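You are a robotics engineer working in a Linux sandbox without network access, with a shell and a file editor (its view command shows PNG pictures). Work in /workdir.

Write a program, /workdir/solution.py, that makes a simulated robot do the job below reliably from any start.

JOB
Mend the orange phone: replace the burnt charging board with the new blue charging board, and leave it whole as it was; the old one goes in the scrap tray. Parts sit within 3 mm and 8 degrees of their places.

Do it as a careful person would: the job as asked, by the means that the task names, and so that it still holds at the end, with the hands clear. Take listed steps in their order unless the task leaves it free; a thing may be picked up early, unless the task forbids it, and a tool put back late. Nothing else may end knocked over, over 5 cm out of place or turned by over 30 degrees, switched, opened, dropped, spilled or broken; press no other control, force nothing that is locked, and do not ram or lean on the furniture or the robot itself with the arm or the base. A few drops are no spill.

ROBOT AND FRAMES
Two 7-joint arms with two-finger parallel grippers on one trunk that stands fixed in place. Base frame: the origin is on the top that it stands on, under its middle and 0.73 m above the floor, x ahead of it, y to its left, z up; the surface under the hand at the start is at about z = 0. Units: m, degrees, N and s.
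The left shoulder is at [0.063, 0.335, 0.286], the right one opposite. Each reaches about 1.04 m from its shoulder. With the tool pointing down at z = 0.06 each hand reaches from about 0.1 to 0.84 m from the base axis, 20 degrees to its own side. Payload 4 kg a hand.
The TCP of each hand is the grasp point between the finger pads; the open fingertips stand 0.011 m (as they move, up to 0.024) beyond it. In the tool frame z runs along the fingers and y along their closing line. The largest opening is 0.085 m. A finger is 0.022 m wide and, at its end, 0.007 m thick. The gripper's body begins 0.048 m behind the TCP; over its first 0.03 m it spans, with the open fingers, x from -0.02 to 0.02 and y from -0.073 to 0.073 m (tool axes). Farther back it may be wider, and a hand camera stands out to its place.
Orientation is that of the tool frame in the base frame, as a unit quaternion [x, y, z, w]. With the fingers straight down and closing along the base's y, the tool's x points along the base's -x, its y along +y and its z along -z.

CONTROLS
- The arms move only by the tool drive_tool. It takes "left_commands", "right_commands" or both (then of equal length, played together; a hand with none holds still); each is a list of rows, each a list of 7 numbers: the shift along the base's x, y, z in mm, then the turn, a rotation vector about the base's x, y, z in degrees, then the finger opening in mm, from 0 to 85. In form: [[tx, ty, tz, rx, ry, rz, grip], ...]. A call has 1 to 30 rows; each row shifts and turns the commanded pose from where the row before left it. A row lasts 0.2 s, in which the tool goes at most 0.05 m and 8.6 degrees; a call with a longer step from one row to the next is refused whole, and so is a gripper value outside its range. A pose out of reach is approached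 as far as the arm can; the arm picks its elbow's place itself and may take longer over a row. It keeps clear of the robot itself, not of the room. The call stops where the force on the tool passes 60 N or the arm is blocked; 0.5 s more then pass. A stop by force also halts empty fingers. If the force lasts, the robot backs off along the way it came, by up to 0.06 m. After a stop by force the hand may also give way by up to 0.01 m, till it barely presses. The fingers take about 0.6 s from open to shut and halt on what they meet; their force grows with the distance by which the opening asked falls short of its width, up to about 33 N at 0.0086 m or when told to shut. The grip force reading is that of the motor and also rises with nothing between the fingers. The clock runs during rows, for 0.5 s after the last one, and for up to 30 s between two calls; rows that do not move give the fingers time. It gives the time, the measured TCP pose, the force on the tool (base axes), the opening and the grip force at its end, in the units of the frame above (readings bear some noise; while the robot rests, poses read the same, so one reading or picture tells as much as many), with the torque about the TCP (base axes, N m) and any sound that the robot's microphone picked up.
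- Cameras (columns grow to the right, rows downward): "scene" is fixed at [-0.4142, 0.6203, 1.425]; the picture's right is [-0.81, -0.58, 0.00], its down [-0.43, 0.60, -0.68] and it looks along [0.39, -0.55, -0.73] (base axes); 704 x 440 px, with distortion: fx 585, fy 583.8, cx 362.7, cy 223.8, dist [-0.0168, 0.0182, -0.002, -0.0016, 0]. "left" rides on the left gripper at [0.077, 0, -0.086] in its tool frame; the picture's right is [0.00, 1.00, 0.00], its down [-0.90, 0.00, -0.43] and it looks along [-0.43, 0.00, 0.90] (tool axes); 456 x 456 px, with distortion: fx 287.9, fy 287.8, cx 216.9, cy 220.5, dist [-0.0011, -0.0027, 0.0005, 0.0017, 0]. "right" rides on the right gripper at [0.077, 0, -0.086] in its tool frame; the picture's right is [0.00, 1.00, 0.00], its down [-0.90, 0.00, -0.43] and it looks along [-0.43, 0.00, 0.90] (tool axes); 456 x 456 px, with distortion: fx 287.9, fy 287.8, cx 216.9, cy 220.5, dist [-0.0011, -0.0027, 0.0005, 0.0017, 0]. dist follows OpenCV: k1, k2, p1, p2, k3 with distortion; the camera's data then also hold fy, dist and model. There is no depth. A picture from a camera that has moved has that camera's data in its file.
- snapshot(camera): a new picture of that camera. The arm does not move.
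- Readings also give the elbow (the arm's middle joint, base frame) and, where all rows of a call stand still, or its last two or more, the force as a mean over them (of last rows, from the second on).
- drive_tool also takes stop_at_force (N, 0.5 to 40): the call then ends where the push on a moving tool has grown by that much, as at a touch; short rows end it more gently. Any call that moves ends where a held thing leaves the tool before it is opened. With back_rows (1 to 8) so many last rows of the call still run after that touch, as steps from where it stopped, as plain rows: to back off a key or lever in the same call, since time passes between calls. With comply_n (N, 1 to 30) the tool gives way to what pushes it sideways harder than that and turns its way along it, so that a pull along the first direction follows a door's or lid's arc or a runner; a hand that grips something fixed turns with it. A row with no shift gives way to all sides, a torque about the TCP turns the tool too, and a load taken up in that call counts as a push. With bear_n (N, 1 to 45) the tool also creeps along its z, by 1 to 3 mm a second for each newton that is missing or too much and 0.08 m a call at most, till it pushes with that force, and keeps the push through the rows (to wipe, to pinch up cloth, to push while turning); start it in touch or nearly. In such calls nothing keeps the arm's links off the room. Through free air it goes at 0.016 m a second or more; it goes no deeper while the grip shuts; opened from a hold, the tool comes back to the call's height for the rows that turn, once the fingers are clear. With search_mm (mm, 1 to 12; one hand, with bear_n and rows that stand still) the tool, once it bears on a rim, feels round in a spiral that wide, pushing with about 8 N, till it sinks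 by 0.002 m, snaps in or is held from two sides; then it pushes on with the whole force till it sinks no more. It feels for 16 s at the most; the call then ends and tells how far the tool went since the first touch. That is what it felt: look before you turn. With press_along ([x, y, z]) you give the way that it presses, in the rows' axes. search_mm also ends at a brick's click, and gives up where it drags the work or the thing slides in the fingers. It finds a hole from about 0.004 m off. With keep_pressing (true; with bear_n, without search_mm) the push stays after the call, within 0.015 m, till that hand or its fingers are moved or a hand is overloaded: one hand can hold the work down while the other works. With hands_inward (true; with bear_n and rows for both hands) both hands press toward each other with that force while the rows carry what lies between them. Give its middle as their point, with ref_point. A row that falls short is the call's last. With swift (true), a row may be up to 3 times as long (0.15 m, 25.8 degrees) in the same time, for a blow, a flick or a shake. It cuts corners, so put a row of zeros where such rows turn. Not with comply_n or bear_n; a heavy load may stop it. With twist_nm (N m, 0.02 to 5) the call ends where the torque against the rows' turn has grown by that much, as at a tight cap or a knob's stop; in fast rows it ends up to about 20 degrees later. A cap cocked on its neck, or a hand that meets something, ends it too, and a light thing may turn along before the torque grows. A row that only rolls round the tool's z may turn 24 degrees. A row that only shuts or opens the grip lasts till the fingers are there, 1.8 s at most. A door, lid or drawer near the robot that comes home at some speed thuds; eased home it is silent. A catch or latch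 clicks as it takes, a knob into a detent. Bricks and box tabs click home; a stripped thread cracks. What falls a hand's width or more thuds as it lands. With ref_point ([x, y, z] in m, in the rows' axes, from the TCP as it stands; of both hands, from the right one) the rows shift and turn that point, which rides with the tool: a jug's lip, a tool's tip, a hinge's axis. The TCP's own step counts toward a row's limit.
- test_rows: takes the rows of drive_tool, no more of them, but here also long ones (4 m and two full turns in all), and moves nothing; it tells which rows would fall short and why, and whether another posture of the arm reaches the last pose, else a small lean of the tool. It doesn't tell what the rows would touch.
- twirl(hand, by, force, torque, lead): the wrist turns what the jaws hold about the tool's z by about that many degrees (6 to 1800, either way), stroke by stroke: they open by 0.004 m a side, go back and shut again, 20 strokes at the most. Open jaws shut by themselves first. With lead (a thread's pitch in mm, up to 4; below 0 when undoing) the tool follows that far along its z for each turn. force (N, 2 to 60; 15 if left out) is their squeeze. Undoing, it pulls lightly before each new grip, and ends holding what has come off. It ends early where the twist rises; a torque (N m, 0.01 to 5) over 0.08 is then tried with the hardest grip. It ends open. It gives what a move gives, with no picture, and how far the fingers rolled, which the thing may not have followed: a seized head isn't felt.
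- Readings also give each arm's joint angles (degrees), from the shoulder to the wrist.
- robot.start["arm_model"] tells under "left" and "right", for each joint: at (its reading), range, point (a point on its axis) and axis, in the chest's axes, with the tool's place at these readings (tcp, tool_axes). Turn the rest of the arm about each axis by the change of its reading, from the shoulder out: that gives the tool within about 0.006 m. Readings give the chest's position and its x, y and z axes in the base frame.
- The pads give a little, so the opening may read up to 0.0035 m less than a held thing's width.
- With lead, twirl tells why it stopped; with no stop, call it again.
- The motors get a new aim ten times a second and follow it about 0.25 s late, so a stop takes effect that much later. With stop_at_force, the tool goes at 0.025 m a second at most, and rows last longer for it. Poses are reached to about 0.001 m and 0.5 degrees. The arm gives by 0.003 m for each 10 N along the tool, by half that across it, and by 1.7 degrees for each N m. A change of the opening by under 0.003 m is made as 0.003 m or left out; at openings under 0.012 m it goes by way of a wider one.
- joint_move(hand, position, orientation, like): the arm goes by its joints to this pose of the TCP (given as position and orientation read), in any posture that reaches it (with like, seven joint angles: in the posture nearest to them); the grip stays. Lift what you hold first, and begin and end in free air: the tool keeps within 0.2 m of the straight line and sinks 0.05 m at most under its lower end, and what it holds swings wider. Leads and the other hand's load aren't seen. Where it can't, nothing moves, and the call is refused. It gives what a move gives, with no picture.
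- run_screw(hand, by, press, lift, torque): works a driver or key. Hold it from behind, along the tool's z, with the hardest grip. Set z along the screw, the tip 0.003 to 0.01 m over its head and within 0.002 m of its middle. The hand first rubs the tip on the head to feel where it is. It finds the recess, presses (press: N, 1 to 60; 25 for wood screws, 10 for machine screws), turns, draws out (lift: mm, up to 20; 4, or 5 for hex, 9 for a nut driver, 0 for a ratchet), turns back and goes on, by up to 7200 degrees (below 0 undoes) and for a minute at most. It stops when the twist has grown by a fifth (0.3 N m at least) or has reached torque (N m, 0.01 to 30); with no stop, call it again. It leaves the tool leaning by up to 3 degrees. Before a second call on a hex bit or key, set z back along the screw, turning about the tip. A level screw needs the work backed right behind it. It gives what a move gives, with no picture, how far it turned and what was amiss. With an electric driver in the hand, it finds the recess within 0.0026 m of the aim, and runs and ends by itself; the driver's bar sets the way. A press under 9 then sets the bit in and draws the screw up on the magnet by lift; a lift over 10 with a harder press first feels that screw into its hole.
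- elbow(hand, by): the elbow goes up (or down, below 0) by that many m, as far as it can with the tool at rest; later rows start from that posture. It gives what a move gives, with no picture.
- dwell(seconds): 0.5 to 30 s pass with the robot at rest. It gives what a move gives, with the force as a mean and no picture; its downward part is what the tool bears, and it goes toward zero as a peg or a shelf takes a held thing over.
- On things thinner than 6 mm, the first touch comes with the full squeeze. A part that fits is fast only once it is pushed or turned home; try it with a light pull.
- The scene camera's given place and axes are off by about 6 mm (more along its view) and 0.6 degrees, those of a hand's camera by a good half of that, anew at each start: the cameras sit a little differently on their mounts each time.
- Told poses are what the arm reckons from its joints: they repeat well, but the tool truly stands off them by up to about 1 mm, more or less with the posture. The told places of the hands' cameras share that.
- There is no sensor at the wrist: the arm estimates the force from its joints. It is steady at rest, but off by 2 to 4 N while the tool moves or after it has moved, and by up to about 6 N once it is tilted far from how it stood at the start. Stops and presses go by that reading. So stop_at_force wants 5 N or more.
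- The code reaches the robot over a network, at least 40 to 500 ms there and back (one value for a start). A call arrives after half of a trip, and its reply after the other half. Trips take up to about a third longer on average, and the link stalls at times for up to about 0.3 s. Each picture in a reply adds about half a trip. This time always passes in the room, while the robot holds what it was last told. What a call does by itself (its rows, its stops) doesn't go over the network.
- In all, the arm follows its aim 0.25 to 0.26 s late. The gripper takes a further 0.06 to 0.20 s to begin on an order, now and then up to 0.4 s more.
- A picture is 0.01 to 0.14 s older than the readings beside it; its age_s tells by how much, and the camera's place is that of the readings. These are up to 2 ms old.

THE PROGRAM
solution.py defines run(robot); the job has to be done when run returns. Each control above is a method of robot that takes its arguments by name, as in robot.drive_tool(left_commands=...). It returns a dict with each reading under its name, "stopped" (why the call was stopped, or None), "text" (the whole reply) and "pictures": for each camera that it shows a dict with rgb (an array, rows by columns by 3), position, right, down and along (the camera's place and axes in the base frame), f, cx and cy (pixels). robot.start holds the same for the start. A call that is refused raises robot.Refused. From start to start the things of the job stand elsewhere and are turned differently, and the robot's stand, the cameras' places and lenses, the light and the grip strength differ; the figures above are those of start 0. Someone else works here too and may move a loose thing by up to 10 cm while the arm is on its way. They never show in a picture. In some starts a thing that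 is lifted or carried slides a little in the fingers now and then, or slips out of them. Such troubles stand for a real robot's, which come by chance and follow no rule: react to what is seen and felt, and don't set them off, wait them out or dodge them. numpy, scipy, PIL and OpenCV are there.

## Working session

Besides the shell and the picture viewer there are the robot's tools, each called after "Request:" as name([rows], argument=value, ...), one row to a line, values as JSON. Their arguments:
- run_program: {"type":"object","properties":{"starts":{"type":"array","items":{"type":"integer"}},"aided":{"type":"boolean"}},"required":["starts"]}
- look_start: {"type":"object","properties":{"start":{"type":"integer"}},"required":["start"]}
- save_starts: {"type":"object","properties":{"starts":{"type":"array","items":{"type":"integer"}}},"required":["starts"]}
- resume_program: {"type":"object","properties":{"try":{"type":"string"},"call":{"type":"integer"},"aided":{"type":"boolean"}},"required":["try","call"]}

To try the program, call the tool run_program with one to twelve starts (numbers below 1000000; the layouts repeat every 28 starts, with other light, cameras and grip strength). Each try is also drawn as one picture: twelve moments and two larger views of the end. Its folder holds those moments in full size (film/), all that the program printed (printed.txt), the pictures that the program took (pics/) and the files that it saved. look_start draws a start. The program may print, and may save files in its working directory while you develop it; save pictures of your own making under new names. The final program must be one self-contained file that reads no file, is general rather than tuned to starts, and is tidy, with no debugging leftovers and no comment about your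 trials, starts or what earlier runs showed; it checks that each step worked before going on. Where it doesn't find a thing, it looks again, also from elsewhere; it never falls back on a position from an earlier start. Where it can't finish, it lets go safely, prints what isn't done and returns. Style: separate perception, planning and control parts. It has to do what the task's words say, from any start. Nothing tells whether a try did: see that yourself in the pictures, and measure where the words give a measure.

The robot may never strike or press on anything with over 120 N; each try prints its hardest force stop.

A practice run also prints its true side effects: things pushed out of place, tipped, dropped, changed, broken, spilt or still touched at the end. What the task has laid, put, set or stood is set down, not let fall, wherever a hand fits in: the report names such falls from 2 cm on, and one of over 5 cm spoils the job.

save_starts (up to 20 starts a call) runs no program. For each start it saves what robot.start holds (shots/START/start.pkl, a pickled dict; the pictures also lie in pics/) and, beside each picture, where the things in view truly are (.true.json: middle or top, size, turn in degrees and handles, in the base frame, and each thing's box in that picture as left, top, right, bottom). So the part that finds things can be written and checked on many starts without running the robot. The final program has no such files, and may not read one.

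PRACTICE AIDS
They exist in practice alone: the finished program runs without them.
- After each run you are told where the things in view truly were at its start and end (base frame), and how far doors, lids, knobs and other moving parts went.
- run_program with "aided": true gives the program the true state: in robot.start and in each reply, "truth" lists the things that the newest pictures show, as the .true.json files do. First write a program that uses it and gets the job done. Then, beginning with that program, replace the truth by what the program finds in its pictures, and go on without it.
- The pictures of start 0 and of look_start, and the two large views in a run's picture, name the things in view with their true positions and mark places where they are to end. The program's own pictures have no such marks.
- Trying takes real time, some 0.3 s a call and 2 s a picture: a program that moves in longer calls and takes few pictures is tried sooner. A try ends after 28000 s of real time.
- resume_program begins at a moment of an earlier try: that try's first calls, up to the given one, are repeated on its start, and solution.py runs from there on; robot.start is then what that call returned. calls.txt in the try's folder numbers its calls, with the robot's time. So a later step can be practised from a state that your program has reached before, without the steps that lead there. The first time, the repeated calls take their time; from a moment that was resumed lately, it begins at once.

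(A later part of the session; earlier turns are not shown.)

Request:
run_program(starts=[158,159,160,161,162,163,164,165,166,167,168,169])

```text
start 158: the program ran to its end; ended at 404 s after 238 calls; force stops 0; side effects: none; picture: runs/054_start158/film.png
truly, at the start (base frame, m): new blue charging board middle [0.242, -0.17, 0.018], turned -102.0 degrees; orange back cover middle [0.195, -0.275, 0.034], turned -90.0 degrees; scrap top [0.265, -0.065, 0.004], turned -90.0 degrees; leaflet middle [0.536, -0.155, 0.133], turned -96.0 degrees; scrap tray middle [0.265, -0.065, 0.009], turned -90.0 degrees; steel barrel middle [0.24, 0.085, 0.037], turned -90.0 degrees; brass nozzle middle [0.42, 0.13, 0.019], turned -90.0 degrees; knurled ring nut middle [0.33, 0.145, 0.014], turned -90.0 degrees; white rest block middle [0.242, -0.17, 0.007], turned -102.0 degrees; mica sleeve middle [0.24, 0.155, 0.025], turned -90.0 degrees; perforated heat guard middle [0.42, 0.215, 0.016], turned -90.0 degrees; green round cell middle [0.242, -0.496, 0.037], turned -90.0 degrees; green round cell middle [0.242, -0.54, 0.037], turned -90.0 degrees; orange insulating ring middle [0.33, 0.225, 0.004], turned -90.0 degrees; ceramic heating core middle [0.24, 0.225, 0.032], turned -90.0 degrees; leaflet middle [0.464, -0.73, 0.133], turned -90.0 degrees
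truly, at the end (base frame, m): orange back cover middle [0.195, -0.275, 0.034], turned -90.0 degrees; burnt charging board middle [0.264, -0.067, 0.008], turned -90.0 degrees; scrap top [0.265, -0.065, 0.004], turned -90.0 degrees; scrap tray middle [0.265, -0.065, 0.009], turned -90.0 degrees; steel barrel middle [0.24, 0.085, 0.037], turned -90.0 degrees; white rest block middle [0.242, -0.17, 0.007], turned -101.0 degrees; mica sleeve middle [0.24, 0.155, 0.025], turned -90.0 degrees; knurled ring nut middle [0.33, 0.145, 0.014], turned -90.0 degrees; brass nozzle middle [0.42, 0.13, 0.019], turned -90.0 degrees; leaflet middle [0.536, -0.155, 0.133], turned -96.0 degrees; ceramic heating core middle [0.24, 0.225, 0.032], turned -90.0 degrees; orange insulating ring middle [0.33, 0.225, 0.004], turned -90.0 degrees; green round cell middle [0.242, -0.584, 0.037], turned -90.0 degrees; green round cell middle [0.242, -0.54, 0.037], turned -90.0 degrees; green round cell middle [0.198, -0.584, 0.037], turned -90.0 degrees; green round cell middle [0.198, -0.54, 0.037], turned -90.0 degrees
The phone is mended.

start 159: the program ran to its end; ended at 394 s after 238 calls; force stops 0; side effects: none; picture: runs/054_start159/film.png
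truly, at the start (base frame, m): new blue charging board middle [0.19, -0.16, 0.018], turned -91.0 degrees; orange back cover middle [0.195, -0.275, 0.034], turned -90.0 degrees; scrap top [0.265, -0.065, 0.004], turned -90.0 degrees; leaflet middle [0.464, -0.73, 0.133], turned -90.0 degrees; green round cell middle [0.242, -0.584, 0.037], turned -90.0 degrees; green round cell middle [0.242, -0.54, 0.037], turned -90.0 degrees; green round cell middle [0.242, -0.496, 0.037], turned -90.0 degrees; leaflet middle [0.465, -0.171, 0.133], turned -94.0 degrees; green round cell middle [0.198, -0.584, 0.037], turned -90.0 degrees; green round cell middle [0.198, -0.54, 0.037], turned -90.0 degrees; wooden cell block middle [0.22, -0.54, 0.008], turned -90.0 degrees; green round cell middle [0.198, -0.496, 0.037], turned -90.0 degrees; brass nozzle middle [0.42, 0.13, 0.019], turned -90.0 degrees; knurled ring nut middle [0.33, 0.145, 0.014], turned -90.0 degrees; steel barrel middle [0.24, 0.085, 0.037], turned -90.0 degrees; scrap tray middle [0.265, -0.065, 0.009], turned -90.0 degrees
truly, at the end (base frame, m): orange back cover middle [0.195, -0.275, 0.034], turned -90.0 degrees; burnt charging board middle [0.266, -0.064, 0.008], turned -90.0 degrees; scrap top [0.265, -0.065, 0.004], turned -90.0 degrees; scrap tray middle [0.265, -0.065, 0.009], turned -90.0 degrees; white rest block middle [0.19, -0.16, 0.007], turned -91.0 degrees; leaflet middle [0.465, -0.171, 0.133], turned -94.0 degrees; green round cell middle [0.242, -0.584, 0.037], turned -90.0 degrees; green round cell middle [0.242, -0.54, 0.037], turned -90.0 degrees; green round cell middle [0.198, -0.584, 0.037], turned -90.0 degrees; green round cell middle [0.198, -0.54, 0.037], turned -90.0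 degrees; green round cell middle [0.242, -0.496, 0.037], turned -90.0 degrees; leaflet middle [0.464, -0.73, 0.133], turned -90.0 degrees; green round cell middle [0.198, -0.496, 0.037], turned -90.0 degrees; wooden cell block middle [0.22, -0.54, 0.008], turned -90.0 degrees; black bottom cap middle [0.065, -0.595, 0.009], turned -90.0 degrees
The phone is mended.

start 160: the program ran to its end; ended at 411 s after 239 calls; force stops 0; side effects: none; picture: runs/054_start160/film.png
truly, at the start (base frame, m): new blue charging board middle [0.228, -0.14, 0.018], turned -74.0 degrees; orange back cover middle [0.195, -0.275, 0.034], turned -90.0 degrees; scrap top [0.322, -0.159, 0.004], turned -104.0 degrees; leaflet middle [0.541, -0.162, 0.133], turned -90.0 degrees; green round cell middle [0.242, -0.496, 0.037], turned -90.0 degrees; green round cell middle [0.242, -0.54, 0.037], turned -90.0 degrees; green round cell middle [0.198, -0.496, 0.037], turned -90.0 degrees; green round cell middle [0.242, -0.584, 0.037], turned -90.0 degrees; green round cell middle [0.198, -0.54, 0.037], turned -90.0 degrees; brass nozzle middle [0.42, 0.13, 0.019], turned -90.0 degrees; wooden cell block middle [0.22, -0.54, 0.008], turned -90.0 degrees; green round cell middle [0.198, -0.584, 0.037], turned -90.0 degrees; leaflet middle [0.464, -0.73, 0.133], turned -90.0 degrees; knurled ring nut middle [0.33, 0.145, 0.014], turned -90.0 degrees; steel barrel middle [0.24, 0.085, 0.037], turned -90.0 degrees; scrap tray middle [0.322, -0.159, 0.009], turned -104.0 degrees
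truly, at the end (base frame, m): orange back cover middle [0.195, -0.275, 0.034], turned -90.0 degrees; burnt charging board middle [0.322, -0.16, 0.008], turned -90.0 degrees; scrap top [0.322, -0.159, 0.004], turned -104.0 degrees; scrap tray middle [0.322, -0.159, 0.009], turned -104.0 degrees; white rest block middle [0.228, -0.14, 0.007], turned -74.0 degrees; leaflet middle [0.541, -0.162, 0.133], turned -90.0 degrees; steel barrel middle [0.24, 0.085, 0.037], turned -90.0 degrees; green round cell middle [0.242, -0.584, 0.037], turned -90.0 degrees; green round cell middle [0.242, -0.54, 0.037], turned -90.0 degrees; green round cell middle [0.198, -0.584, 0.037], turned -90.0 degrees; green round cell middle [0.198, -0.54, 0.037], turned -90.0 degrees; green round cell middle [0.242, -0.496, 0.037], turned -90.0 degrees; leaflet middle [0.464, -0.73, 0.133], turned -90.0 degrees; green round cell middle [0.198, -0.496, 0.037], turned -90.0 degrees; wooden cell block middle [0.22, -0.54, 0.008], turned -90.0 degrees; yellow cell spacer middle [0.065, -0.48, 0.011], turned -90.0 degrees
The phone is mended.

start 161: the program ran to its end; ended at 432 s after 240 calls; force stops 0; side effects: none; picture: runs/054_start161/film.png
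truly, at the start (base frame, m): new blue charging board middle [0.24, -0.142, 0.018], turned -80.0 degrees; orange back cover middle [0.195, -0.275, 0.034], turned -90.0 degrees; scrap top [0.14, -0.16, 0.004], turned 64.0 degrees; leaflet middle [0.509, -0.144, 0.133], turned -100.0 degrees; brass nozzle middle [0.42, 0.13, 0.019], turned -90.0 degrees; green round cell middle [0.242, -0.496, 0.037], turned -90.0 degrees; green round cell middle [0.242, -0.54, 0.037], turned -90.0 degrees; leaflet middle [0.464, -0.73, 0.133], turned -90.0 degrees; green round cell middle [0.242, -0.584, 0.037], turned -90.0 degrees; green round cell middle [0.198, -0.496, 0.037], turned -90.0 degrees; green round cell middle [0.198, -0.54, 0.037], turned -90.0 degrees; perforated heat guard middle [0.42, 0.215, 0.016], turned -90.0 degrees; wooden cell block middle [0.22, -0.54, 0.008], turned -90.0 degrees; green round cell middle [0.198, -0.584, 0.037], turned -90.0 degrees; knurled ring nut middle [0.33, 0.145, 0.014], turned -90.0 degrees; steel barrel middle [0.24, 0.085, 0.037], turned -90.0 degrees
truly, at the end (base frame, m): orange back cover middle [0.195, -0.275, 0.034], turned -90.0 degrees; burnt charging board middle [0.14, -0.161, 0.008], turned -90.0 degrees; scrap top [0.14, -0.16, 0.004], turned 64.0 degrees; scrap tray middle [0.14, -0.16, 0.009], turned 64.0 degrees; white rest block middle [0.24, -0.142, 0.007], turned -80.0 degrees; green round cell middle [0.242, -0.584, 0.037], turned -90.0 degrees; green round cell middle [0.242, -0.54, 0.037], turned -90.0 degrees; green round cell middle [0.198, -0.584, 0.037], turned -90.0 degrees; yellow cell spacer middle [0.065, -0.48, 0.011], turned -90.0 degrees; leaflet middle [0.509, -0.144, 0.133], turned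 -100.0 degrees; green round cell middle [0.198, -0.496, 0.037], turned -90.0 degrees; green round cell middle [0.198, -0.54, 0.037], turned -90.0 degrees; green round cell middle [0.242, -0.496, 0.037], turned -90.0 degrees; leaflet middle [0.464, -0.73, 0.133], turned -90.0 degrees; knurled ring nut middle [0.33, 0.145, 0.014], turned -90.0 degrees; wooden cell block middle [0.22, -0.54, 0.008], turned -90.0 degrees
Trying again: the battery slipped out of the fingers.
The phone is mended.

start 162: the program ran to its end; ended at 400 s after 239 calls; force stops 0; side effects: none; picture: runs/054_start162/film.png
truly, at the start (base frame, m): new blue charging board middle [0.228, -0.171, 0.018], turned -101.0 degrees; orange back cover middle [0.195, -0.275, 0.034], turned -90.0 degrees; scrap top [0.265, -0.065, 0.004], turned -90.0 degrees; leaflet middle [0.448, -0.136, 0.133], turned -83.0 degrees; leaflet middle [0.464, -0.73, 0.133], turned -90.0 degrees; green round cell middle [0.242, -0.584, 0.037], turned -90.0 degrees; green round cell middle [0.242, -0.54, 0.037], turned -90.0 degrees; green round cell middle [0.242, -0.496, 0.037], turned -90.0 degrees; green round cell middle [0.198, -0.584, 0.037], turned -90.0 degrees; brass nozzle middle [0.42, 0.13, 0.019], turned -90.0 degrees; green round cell middle [0.198, -0.54, 0.037], turned -90.0 degrees; green round cell middle [0.198, -0.496, 0.037], turned -90.0 degrees; wooden cell block middle [0.22, -0.54, 0.008], turned -90.0 degrees; perforated heat guard middle [0.42, 0.215, 0.016], turned -90.0 degrees; knurled ring nut middle [0.33, 0.145, 0.014], turned -90.0 degrees; scrap tray middle [0.265, -0.065, 0.009], turned -90.0 degrees
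truly, at the end (base frame, m): orange back cover middle [0.195, -0.275, 0.034], turned -90.0 degrees; burnt charging board middle [0.266, -0.065, 0.008], turned -90.0 degrees; scrap top [0.265, -0.065, 0.004], turned -90.0 degrees; scrap tray middle [0.265, -0.065, 0.009], turned -90.0 degrees; steel barrel middle [0.24, 0.085, 0.037], turned -90.0 degrees; white rest block middle [0.228, -0.171, 0.007], turned -101.0 degrees; leaflet middle [0.448, -0.136, 0.133], turned -83.0 degrees; perforated heat guard middle [0.42, 0.215, 0.016], turned -90.0 degrees; green round cell middle [0.242, -0.584, 0.037], turned -90.0 degrees; green round cell middle [0.242, -0.54, 0.037], turned -90.0 degrees; green round cell middle [0.198, -0.584, 0.037], turned -90.0 degrees; green round cell middle [0.198, -0.54, 0.037], turned -90.0 degrees; green round cell middle [0.242, -0.496, 0.037], turned -90.0 degrees; leaflet middle [0.464, -0.73, 0.133], turned -90.0 degrees; green round cell middle [0.198, -0.496, 0.037], turned -90.0 degrees; wooden cell block middle [0.22, -0.54, 0.008], turned -90.0 degrees
The phone is mended.

start 163: the program ran to its end; ended at 442 s after 239 calls; force stops 0; side effects: none; picture: runs/054_start163/film.png
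truly, at the start (base frame, m): new blue charging board middle [0.184, -0.148, 0.018], turned -81.0 degrees; orange back cover middle [0.195, -0.275, 0.034], turned -90.0 degrees; scrap top [0.265, -0.065, 0.004], turned -90.0 degrees; leaflet middle [0.504, -0.137, 0.133], turned -87.0 degrees; green round cell middle [0.242, -0.496, 0.037], turned -90.0 degrees; green round cell middle [0.242, -0.54, 0.037], turned -90.0 degrees; green round cell middle [0.242, -0.584, 0.037], turned -90.0 degrees; leaflet middle [0.464, -0.73, 0.133], turned -90.0 degrees; green round cell middle [0.198, -0.496, 0.037], turned -90.0 degrees; green round cell middle [0.198, -0.54, 0.037], turned -90.0 degrees; wooden cell block middle [0.22, -0.54, 0.008], turned -90.0 degrees; green round cell middle [0.198, -0.584, 0.037], turned -90.0 degrees; brass nozzle middle [0.42, 0.13, 0.019], turned -90.0 degrees; knurled ring nut middle [0.33, 0.145, 0.014], turned -90.0 degrees; steel barrel middle [0.24, 0.085, 0.037], turned -90.0 degrees; scrap tray middle [0.265, -0.065, 0.009], turned -90.0 degrees
truly, at the end (base frame, m): orange back cover middle [0.195, -0.275, 0.034], turned -90.0 degrees; burnt charging board middle [0.265, -0.067, 0.008], turned -90.0 degrees; scrap top [0.265, -0.065, 0.004], turned -90.0 degrees; scrap tray middle [0.265, -0.065, 0.009], turned -90.0 degrees; white rest block middle [0.184, -0.148, 0.007], turned -81.0 degrees; leaflet middle [0.504, -0.137, 0.133], turned -87.0 degrees; green round cell middle [0.242, -0.584, 0.037], turned -90.0 degrees; green round cell middle [0.242, -0.54, 0.037], turned -90.0 degrees; green round cell middle [0.198, -0.584, 0.037], turned -90.0 degrees; green round cell middle [0.198, -0.54, 0.037], turned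 -90.0 degrees; green round cell middle [0.242, -0.496, 0.037], turned -90.0 degrees; leaflet middle [0.464, -0.73, 0.133], turned -90.0 degrees; green round cell middle [0.198, -0.496, 0.037], turned -90.0 degrees; wooden cell block middle [0.22, -0.54, 0.008], turned -90.0 degrees; black bottom cap middle [0.065, -0.595, 0.009], turned -90.0 degrees
The phone is mended.

start 164: the program ran to its end; ended at 545 s after 279 calls; force stops 0; side effects: none; picture: runs/054_start164/film.png
truly, at the start (base frame, m): new blue charging board middle [0.252, -0.172, 0.018], turned -97.0 degrees; orange back cover middle [0.195, -0.275, 0.034], turned -90.0 degrees; scrap top [0.127, -0.156, 0.004], turned 97.0 degrees; leaflet middle [0.512, -0.154, 0.133], turned -98.0 degrees; leaflet middle [0.464, -0.73, 0.133], turned -90.0 degrees; green round cell middle [0.242, -0.584, 0.037], turned -90.0 degrees; green round cell middle [0.242, -0.54, 0.037], turned -90.0 degrees; green round cell middle [0.242, -0.496, 0.037], turned -90.0 degrees; brass nozzle middle [0.42, 0.13, 0.019], turned -90.0 degrees; white rest block middle [0.252, -0.172, 0.007], turned -97.0 degrees; wooden cell block middle [0.22, -0.54, 0.008], turned -90.0 degrees; steel barrel middle [0.24, 0.085, 0.037], turned -90.0 degrees; knurled ring nut middle [0.33, 0.145, 0.014], turned -90.0 degrees; perforated heat guard middle [0.42, 0.215, 0.016], turned -90.0 degrees; mica sleeve middle [0.24, 0.155, 0.025], turned -90.0 degrees; scrap tray middle [0.127, -0.156, 0.009], turned 97.0 degrees
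truly, at the end (base frame, m): orange back cover middle [0.195, -0.275, 0.034], turned -90.0 degrees; burnt charging board middle [0.128, -0.157, 0.008], turned -90.0 degrees; scrap top [0.127, -0.156, 0.004], turned 97.0 degrees; scrap tray middle [0.127, -0.156, 0.009], turned 97.0 degrees; white rest block middle [0.252, -0.168, 0.007], turned -96.0 degrees; steel barrel middle [0.24, 0.085, 0.037], turned -90.0 degrees; mica sleeve middle [0.24, 0.155, 0.025], turned -90.0 degrees; green round cell middle [0.242, -0.584, 0.037], turned -90.0 degrees; green round cell middle [0.242, -0.54, 0.037], turned -90.0 degrees; green round cell middle [0.198, -0.584, 0.037], turned -90.0 degrees; green round cell middle [0.198, -0.54, 0.037], turned -90.0 degrees; yellow cell spacer middle [0.065, -0.48, 0.011], turned -90.0 degrees; green round cell middle [0.242, -0.496, 0.037], turned -90.0 degrees; green round cell middle [0.198, -0.496, 0.037], turned -90.0 degrees; leaflet middle [0.464, -0.73, 0.133], turned -90.0 degrees; leaflet middle [0.512, -0.154, 0.133], turned -98.0 degrees
Trying again: the battery slipped out of the fingers.
The phone is mended.

start 165: the program ran to its end; ended at 398 s after 238 calls; force stops 0; side effects: none; picture: runs/054_start165/film.png
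truly, at the start (base frame, m): new blue charging board middle [0.246, -0.132, 0.018], turned -73.0 degrees; orange back cover middle [0.195, -0.275, 0.034], turned -90.0 degrees; scrap top [0.126, -0.172, 0.004], turned 13.0 degrees; leaflet middle [0.514, -0.129, 0.133], turned -103.0 degrees; leaflet middle [0.464, -0.73, 0.133], turned -90.0 degrees; green round cell middle [0.242, -0.54, 0.037], turned -90.0 degrees; green round cell middle [0.242, -0.584, 0.037], turned -90.0 degrees; green round cell middle [0.242, -0.496, 0.037], turned -90.0 degrees; green round cell middle [0.198, -0.54, 0.037], turned -90.0 degrees; green round cell middle [0.198, -0.584, 0.037], turned -90.0 degrees; green round cell middle [0.198, -0.496, 0.037], turned -90.0 degrees; wooden cell block middle [0.22, -0.54, 0.008], turned -90.0 degrees; brass nozzle middle [0.42, 0.13, 0.019], turned -90.0 degrees; perforated heat guard middle [0.42, 0.215, 0.016], turned -90.0 degrees; steel barrel middle [0.24, 0.085, 0.037], turned -90.0 degrees
truly, at the end (base frame, m): orange back cover middle [0.195, -0.275, 0.034], turned -90.0 degrees; burnt charging board middle [0.125, -0.172, 0.008], turned -90.0 degrees; scrap top [0.126, -0.172, 0.004], turned 13.0 degrees; scrap tray middle [0.126, -0.172, 0.009], turned 13.0 degrees; white rest block middle [0.246, -0.132, 0.007], turned -73.0 degrees; steel barrel middle [0.24, 0.085, 0.037], turned -90.0 degrees; yellow cell spacer middle [0.065, -0.48, 0.011], turned -90.0 degrees; green round cell middle [0.242, -0.584, 0.037], turned -90.0 degrees; green round cell middle [0.198, -0.496, 0.037], turned -90.0 degrees; green round cell middle [0.242, -0.54, 0.037], turned -90.0 degrees; green round cell middle [0.198, -0.584, 0.037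], turned -90.0 degrees; green round cell middle [0.198, -0.54, 0.037], turned -90.0 degrees; green round cell middle [0.242, -0.496, 0.037], turned -90.0 degrees; leaflet middle [0.464, -0.73, 0.133], turned -90.0 degrees; leaflet middle [0.514, -0.129, 0.133], turned -103.0 degrees; wooden cell block middle [0.22, -0.54, 0.008], turned -90.0 degrees
The phone is mended.

start 166: the program ran to its end; ended at 416 s after 239 calls; force stops 0; side effects: none; picture: runs/054_start166/film.png
truly, at the start (base frame, m): new blue charging board middle [0.248, -0.178, 0.018], turned -88.0 degrees; orange back cover middle [0.195, -0.275, 0.034], turned -90.0 degrees; scrap top [0.265, -0.065, 0.004], turned -90.0 degrees; leaflet middle [0.531, -0.138, 0.133], turned -77.0 degrees; leaflet middle [0.464, -0.73, 0.133], turned -90.0 degrees; green round cell middle [0.242, -0.54, 0.037], turned -90.0 degrees; green round cell middle [0.242, -0.496, 0.037], turned -90.0 degrees; green round cell middle [0.242, -0.584, 0.037], turned -90.0 degrees; green round cell middle [0.198, -0.54, 0.037], turned -90.0 degrees; green round cell middle [0.198, -0.496, 0.037], turned -90.0 degrees; green round cell middle [0.198, -0.584, 0.037], turned -90.0 degrees; wooden cell block middle [0.22, -0.54, 0.008], turned -90.0 degrees; brass nozzle middle [0.42, 0.13, 0.019], turned -90.0 degrees; scrap tray middle [0.265, -0.065, 0.009], turned -90.0 degrees; steel barrel middle [0.24, 0.085, 0.037], turned -90.0 degrees; white rest block middle [0.248, -0.178, 0.007], turned -88.0 degrees
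truly, at the end (base frame, m): orange back cover middle [0.195, -0.275, 0.034], turned -90.0 degrees; burnt charging board middle [0.265, -0.066, 0.008], turned -90.0 degrees; scrap top [0.265, -0.065, 0.004], turned -90.0 degrees; scrap tray middle [0.265, -0.065, 0.009], turned -90.0 degrees; steel barrel middle [0.24, 0.085, 0.037], turned -90.0 degrees; white rest block middle [0.248, -0.178, 0.007], turned -88.0 degrees; leaflet middle [0.531, -0.138, 0.133], turned -77.0 degrees; green round cell middle [0.242, -0.584, 0.037], turned -90.0 degrees; green round cell middle [0.242, -0.54, 0.037], turned -90.0 degrees; green round cell middle [0.198, -0.584, 0.037], turned -90.0 degrees; green round cell middle [0.198, -0.54, 0.037], turned -90.0 degrees; green round cell middle [0.242, -0.496, 0.037], turned -90.0 degrees; leaflet middle [0.464, -0.73, 0.133], turned -90.0 degrees; green round cell middle [0.198, -0.496, 0.037], turned -90.0 degrees; wooden cell block middle [0.22, -0.54, 0.008], turned -90.0 degrees; black bottom cap middle [0.065, -0.595, 0.009], turned -90.0 degrees
The phone is mended.

start 167: the program ran to its end; ended at 458 s after 239 calls; force stops 0; side effects: none; picture: runs/054_start167/film.png
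truly, at the start (base frame, m): new blue charging board middle [0.252, -0.181, 0.018], turned -92.0 degrees; orange back cover middle [0.195, -0.275, 0.034], turned -90.0 degrees; scrap top [0.265, -0.065, 0.004], turned -90.0 degrees; leaflet middle [0.451, -0.171, 0.133], turned -96.0 degrees; scrap tray middle [0.265, -0.065, 0.009], turned -90.0 degrees; leaflet middle [0.464, -0.73, 0.133], turned -90.0 degrees; steel barrel middle [0.24, 0.085, 0.037], turned -90.0 degrees; white rest block middle [0.252, -0.181, 0.007], turned -92.0 degrees; brass nozzle middle [0.42, 0.13, 0.019], turned -90.0 degrees; knurled ring nut middle [0.33, 0.145, 0.014], turned -90.0 degrees; green round cell middle [0.242, -0.54, 0.037], turned -90.0 degrees; green round cell middle [0.242, -0.496, 0.037], turned -90.0 degrees; green round cell middle [0.242, -0.584, 0.037], turned -90.0 degrees; mica sleeve middle [0.24, 0.155, 0.025], turned -90.0 degrees; green round cell middle [0.198, -0.496, 0.037], turned -90.0 degrees; wooden cell block middle [0.22, -0.54, 0.008], turned -90.0 degrees
truly, at the end (base frame, m): orange back cover middle [0.195, -0.275, 0.034], turned -90.0 degrees; burnt charging board middle [0.266, -0.065, 0.008], turned -90.0 degrees; scrap top [0.265, -0.065, 0.004], turned -90.0 degrees; scrap tray middle [0.265, -0.065, 0.009], turned -90.0 degrees; steel barrel middle [0.24, 0.085, 0.037], turned -90.0 degrees; white rest block middle [0.252, -0.181, 0.007], turned -92.0 degrees; leaflet middle [0.451, -0.171, 0.133], turned -96.0 degrees; knurled ring nut middle [0.33, 0.145, 0.014], turned -90.0 degrees; brass nozzle middle [0.42, 0.13, 0.019], turned -90.0 degrees; perforated heat guard middle [0.42, 0.215, 0.016], turned -90.0 degrees; green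 round cell middle [0.242, -0.584, 0.037], turned -90.0 degrees; green round cell middle [0.242, -0.54, 0.037], turned -90.0 degrees; green round cell middle [0.198, -0.584, 0.037], turned -90.0 degrees; green round cell middle [0.198, -0.54, 0.037], turned -90.0 degrees; green round cell middle [0.242, -0.496, 0.037], turned -90.0 degrees; leaflet middle [0.464, -0.73, 0.133], turned -90.0 degrees
The phone is mended.

start 168: the program ran to its end; ended at 401 s after 239 calls; force stops 0; side effects: none; picture: runs/054_start168/film.png
truly, at the start (base frame, m): new blue charging board middle [0.196, -0.141, 0.018], turned -105.0 degrees; orange back cover middle [0.195, -0.275, 0.034], turned -90.0 degrees; scrap top [0.091, -0.177, 0.004], turned -93.0 degrees; leaflet middle [0.499, -0.122, 0.133], turned -83.0 degrees; green round cell middle [0.242, -0.496, 0.037], turned -90.0 degrees; green round cell middle [0.242, -0.54, 0.037], turned -90.0 degrees; green round cell middle [0.242, -0.584, 0.037], turned -90.0 degrees; leaflet middle [0.464, -0.73, 0.133], turned -90.0 degrees; wooden cell block middle [0.22, -0.54, 0.008], turned -90.0 degrees; steel barrel middle [0.24, 0.085, 0.037], turned -90.0 degrees; brass nozzle middle [0.42, 0.13, 0.019], turned -90.0 degrees; knurled ring nut middle [0.33, 0.145, 0.014], turned -90.0 degrees; white rest block middle [0.196, -0.141, 0.007], turned -105.0 degrees; mica sleeve middle [0.24, 0.155, 0.025], turned -90.0 degrees; perforated heat guard middle [0.42, 0.215, 0.016], turned -90.0 degrees; ceramic heating core middle [0.24, 0.225, 0.032], turned -90.0 degrees
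truly, at the end (base frame, m): orange back cover middle [0.195, -0.275, 0.034], turned -90.0 degrees; burnt charging board middle [0.091, -0.178, 0.008], turned -90.0 degrees; scrap top [0.091, -0.177, 0.004], turned -93.0 degrees; scrap tray middle [0.091, -0.177, 0.009], turned -93.0 degrees; white rest block middle [0.196, -0.141, 0.007], turned -105.0 degrees; steel barrel middle [0.24, 0.085, 0.037], turned -90.0 degrees; yellow cell spacer middle [0.065, -0.48, 0.011], turned -90.0 degrees; green round cell middle [0.242, -0.584, 0.037], turned -90.0 degrees; green round cell middle [0.242, -0.54, 0.037], turned -90.0 degrees; green round cell middle [0.198, -0.496, 0.037], turned -90.0 degrees; green round cell middle [0.198, -0.584, 0.037], turned -90.0 degrees; green round cell middle [0.198, -0.54, 0.037], turned -90.0 degrees; green round cell middle [0.242, -0.496, 0.037], turned -90.0 degrees; leaflet middle [0.464, -0.73, 0.133], turned -90.0 degrees; wooden cell block middle [0.22, -0.54, 0.008], turned -90.0 degrees; leaflet middle [0.499, -0.122, 0.133], turned -83.0 degrees
The phone is mended.

start 169: the program ran to its end; ended at 474 s after 238 calls; force stops 0; side effects: none; picture: runs/054_start169/film.png
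truly, at the start (base frame, m): new blue charging board middle [0.186, -0.177, 0.018], turned -81.0 degrees; orange back cover middle [0.195, -0.275, 0.034], turned -90.0 degrees; scrap top [0.265, -0.065, 0.004], turned -90.0 degrees; leaflet middle [0.464, -0.73, 0.133], turned -90.0 degrees; leaflet middle [0.442, -0.155, 0.133], turned -86.0 degrees; wooden cell block middle [0.22, -0.54, 0.008], turned -90.0 degrees; steel barrel middle [0.24, 0.085, 0.037], turned -90.0 degrees; scrap tray middle [0.265, -0.065, 0.009], turned -90.0 degrees; brass nozzle middle [0.42, 0.13, 0.019], turned -90.0 degrees; knurled ring nut middle [0.33, 0.145, 0.014], turned -90.0 degrees; mica sleeve middle [0.24, 0.155, 0.025], turned -90.0 degrees; perforated heat guard middle [0.42, 0.215, 0.016], turned -90.0 degrees; white rest block middle [0.186, -0.177, 0.007], turned -81.0 degrees; ceramic heating core middle [0.24, 0.225, 0.032], turned -90.0 degrees; orange insulating ring middle [0.33, 0.225, 0.004], turned -90.0 degrees; black bottom cap middle [0.065, -0.595, 0.009], turned -90.0 degrees
truly, at the end (base frame, m): orange back cover middle [0.195, -0.275, 0.034], turned -90.0 degrees; burnt charging board middle [0.265, -0.066, 0.008], turned -90.0 degrees; scrap top [0.265, -0.065, 0.004], turned -90.0 degrees; scrap tray middle [0.265, -0.065, 0.009], turned -90.0 degrees; steel barrel middle [0.24, 0.085, 0.037], turned -90.0 degrees; leaflet middle [0.442, -0.155, 0.133], turned -86.0 degrees; white rest block middle [0.186, -0.177, 0.007], turned -81.0 degrees; mica sleeve middle [0.24, 0.155, 0.025], turned -90.0 degrees; knurled ring nut middle [0.33, 0.145, 0.014], turned -90.0 degrees; brass nozzle middle [0.42, 0.13, 0.019], turned -90.0 degrees; orange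 insulating ring middle [0.33, 0.225, 0.004], turned -90.0 degrees; perforated heat guard middle [0.42, 0.215, 0.016], turned -90.0 degrees; green round cell middle [0.242, -0.584, 0.037], turned -90.0 degrees; green round cell middle [0.242, -0.54, 0.037], turned -90.0 degrees; green round cell middle [0.198, -0.584, 0.037], turned -90.0 degrees; green round cell middle [0.198, -0.54, 0.037], turned -90.0 degrees
The phone is mended.
```

```bash
cd /workdir && cmp solution.py tmp/final_054.py && echo same && wc -l solution.py && python3 -c "import ast;ast.parse(open('solution.py').read());print('parses')" && grep -nE "open\(|imwrite|imread|pickle|truth|np\.save|np\.load" solution.py; ls runs | grep '^054'; ls runs/054_start164; cat runs/054_start164/printed.txt; echo ----; cat runs/054_start161/printed.txt
```

```text
same
1622 solution.py
parses
054_start158
054_start159
054_start160
054_start161
054_start162
054_start163
054_start164
054_start165
054_start166
054_start167
054_start168
054_start169
calls.txt
film
film.png
pics
printed.txt
solution.py
Trying again: the battery slipped out of the fingers.
The phone is mended.
----
Trying again: the battery slipped out of the fingers.
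The phone is mended.
```

View /workdir/runs/054_start164/film.png

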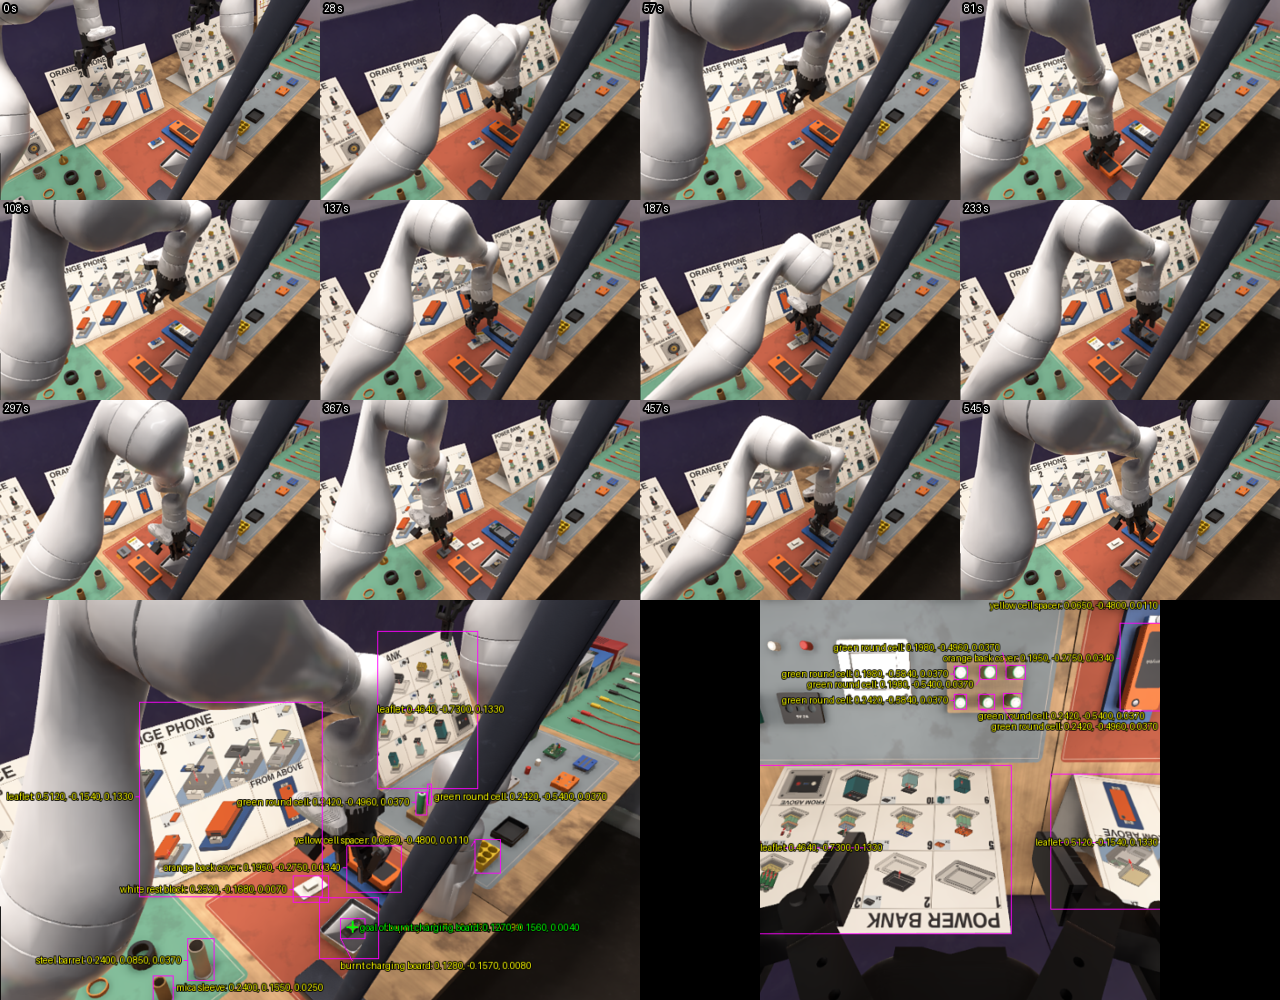

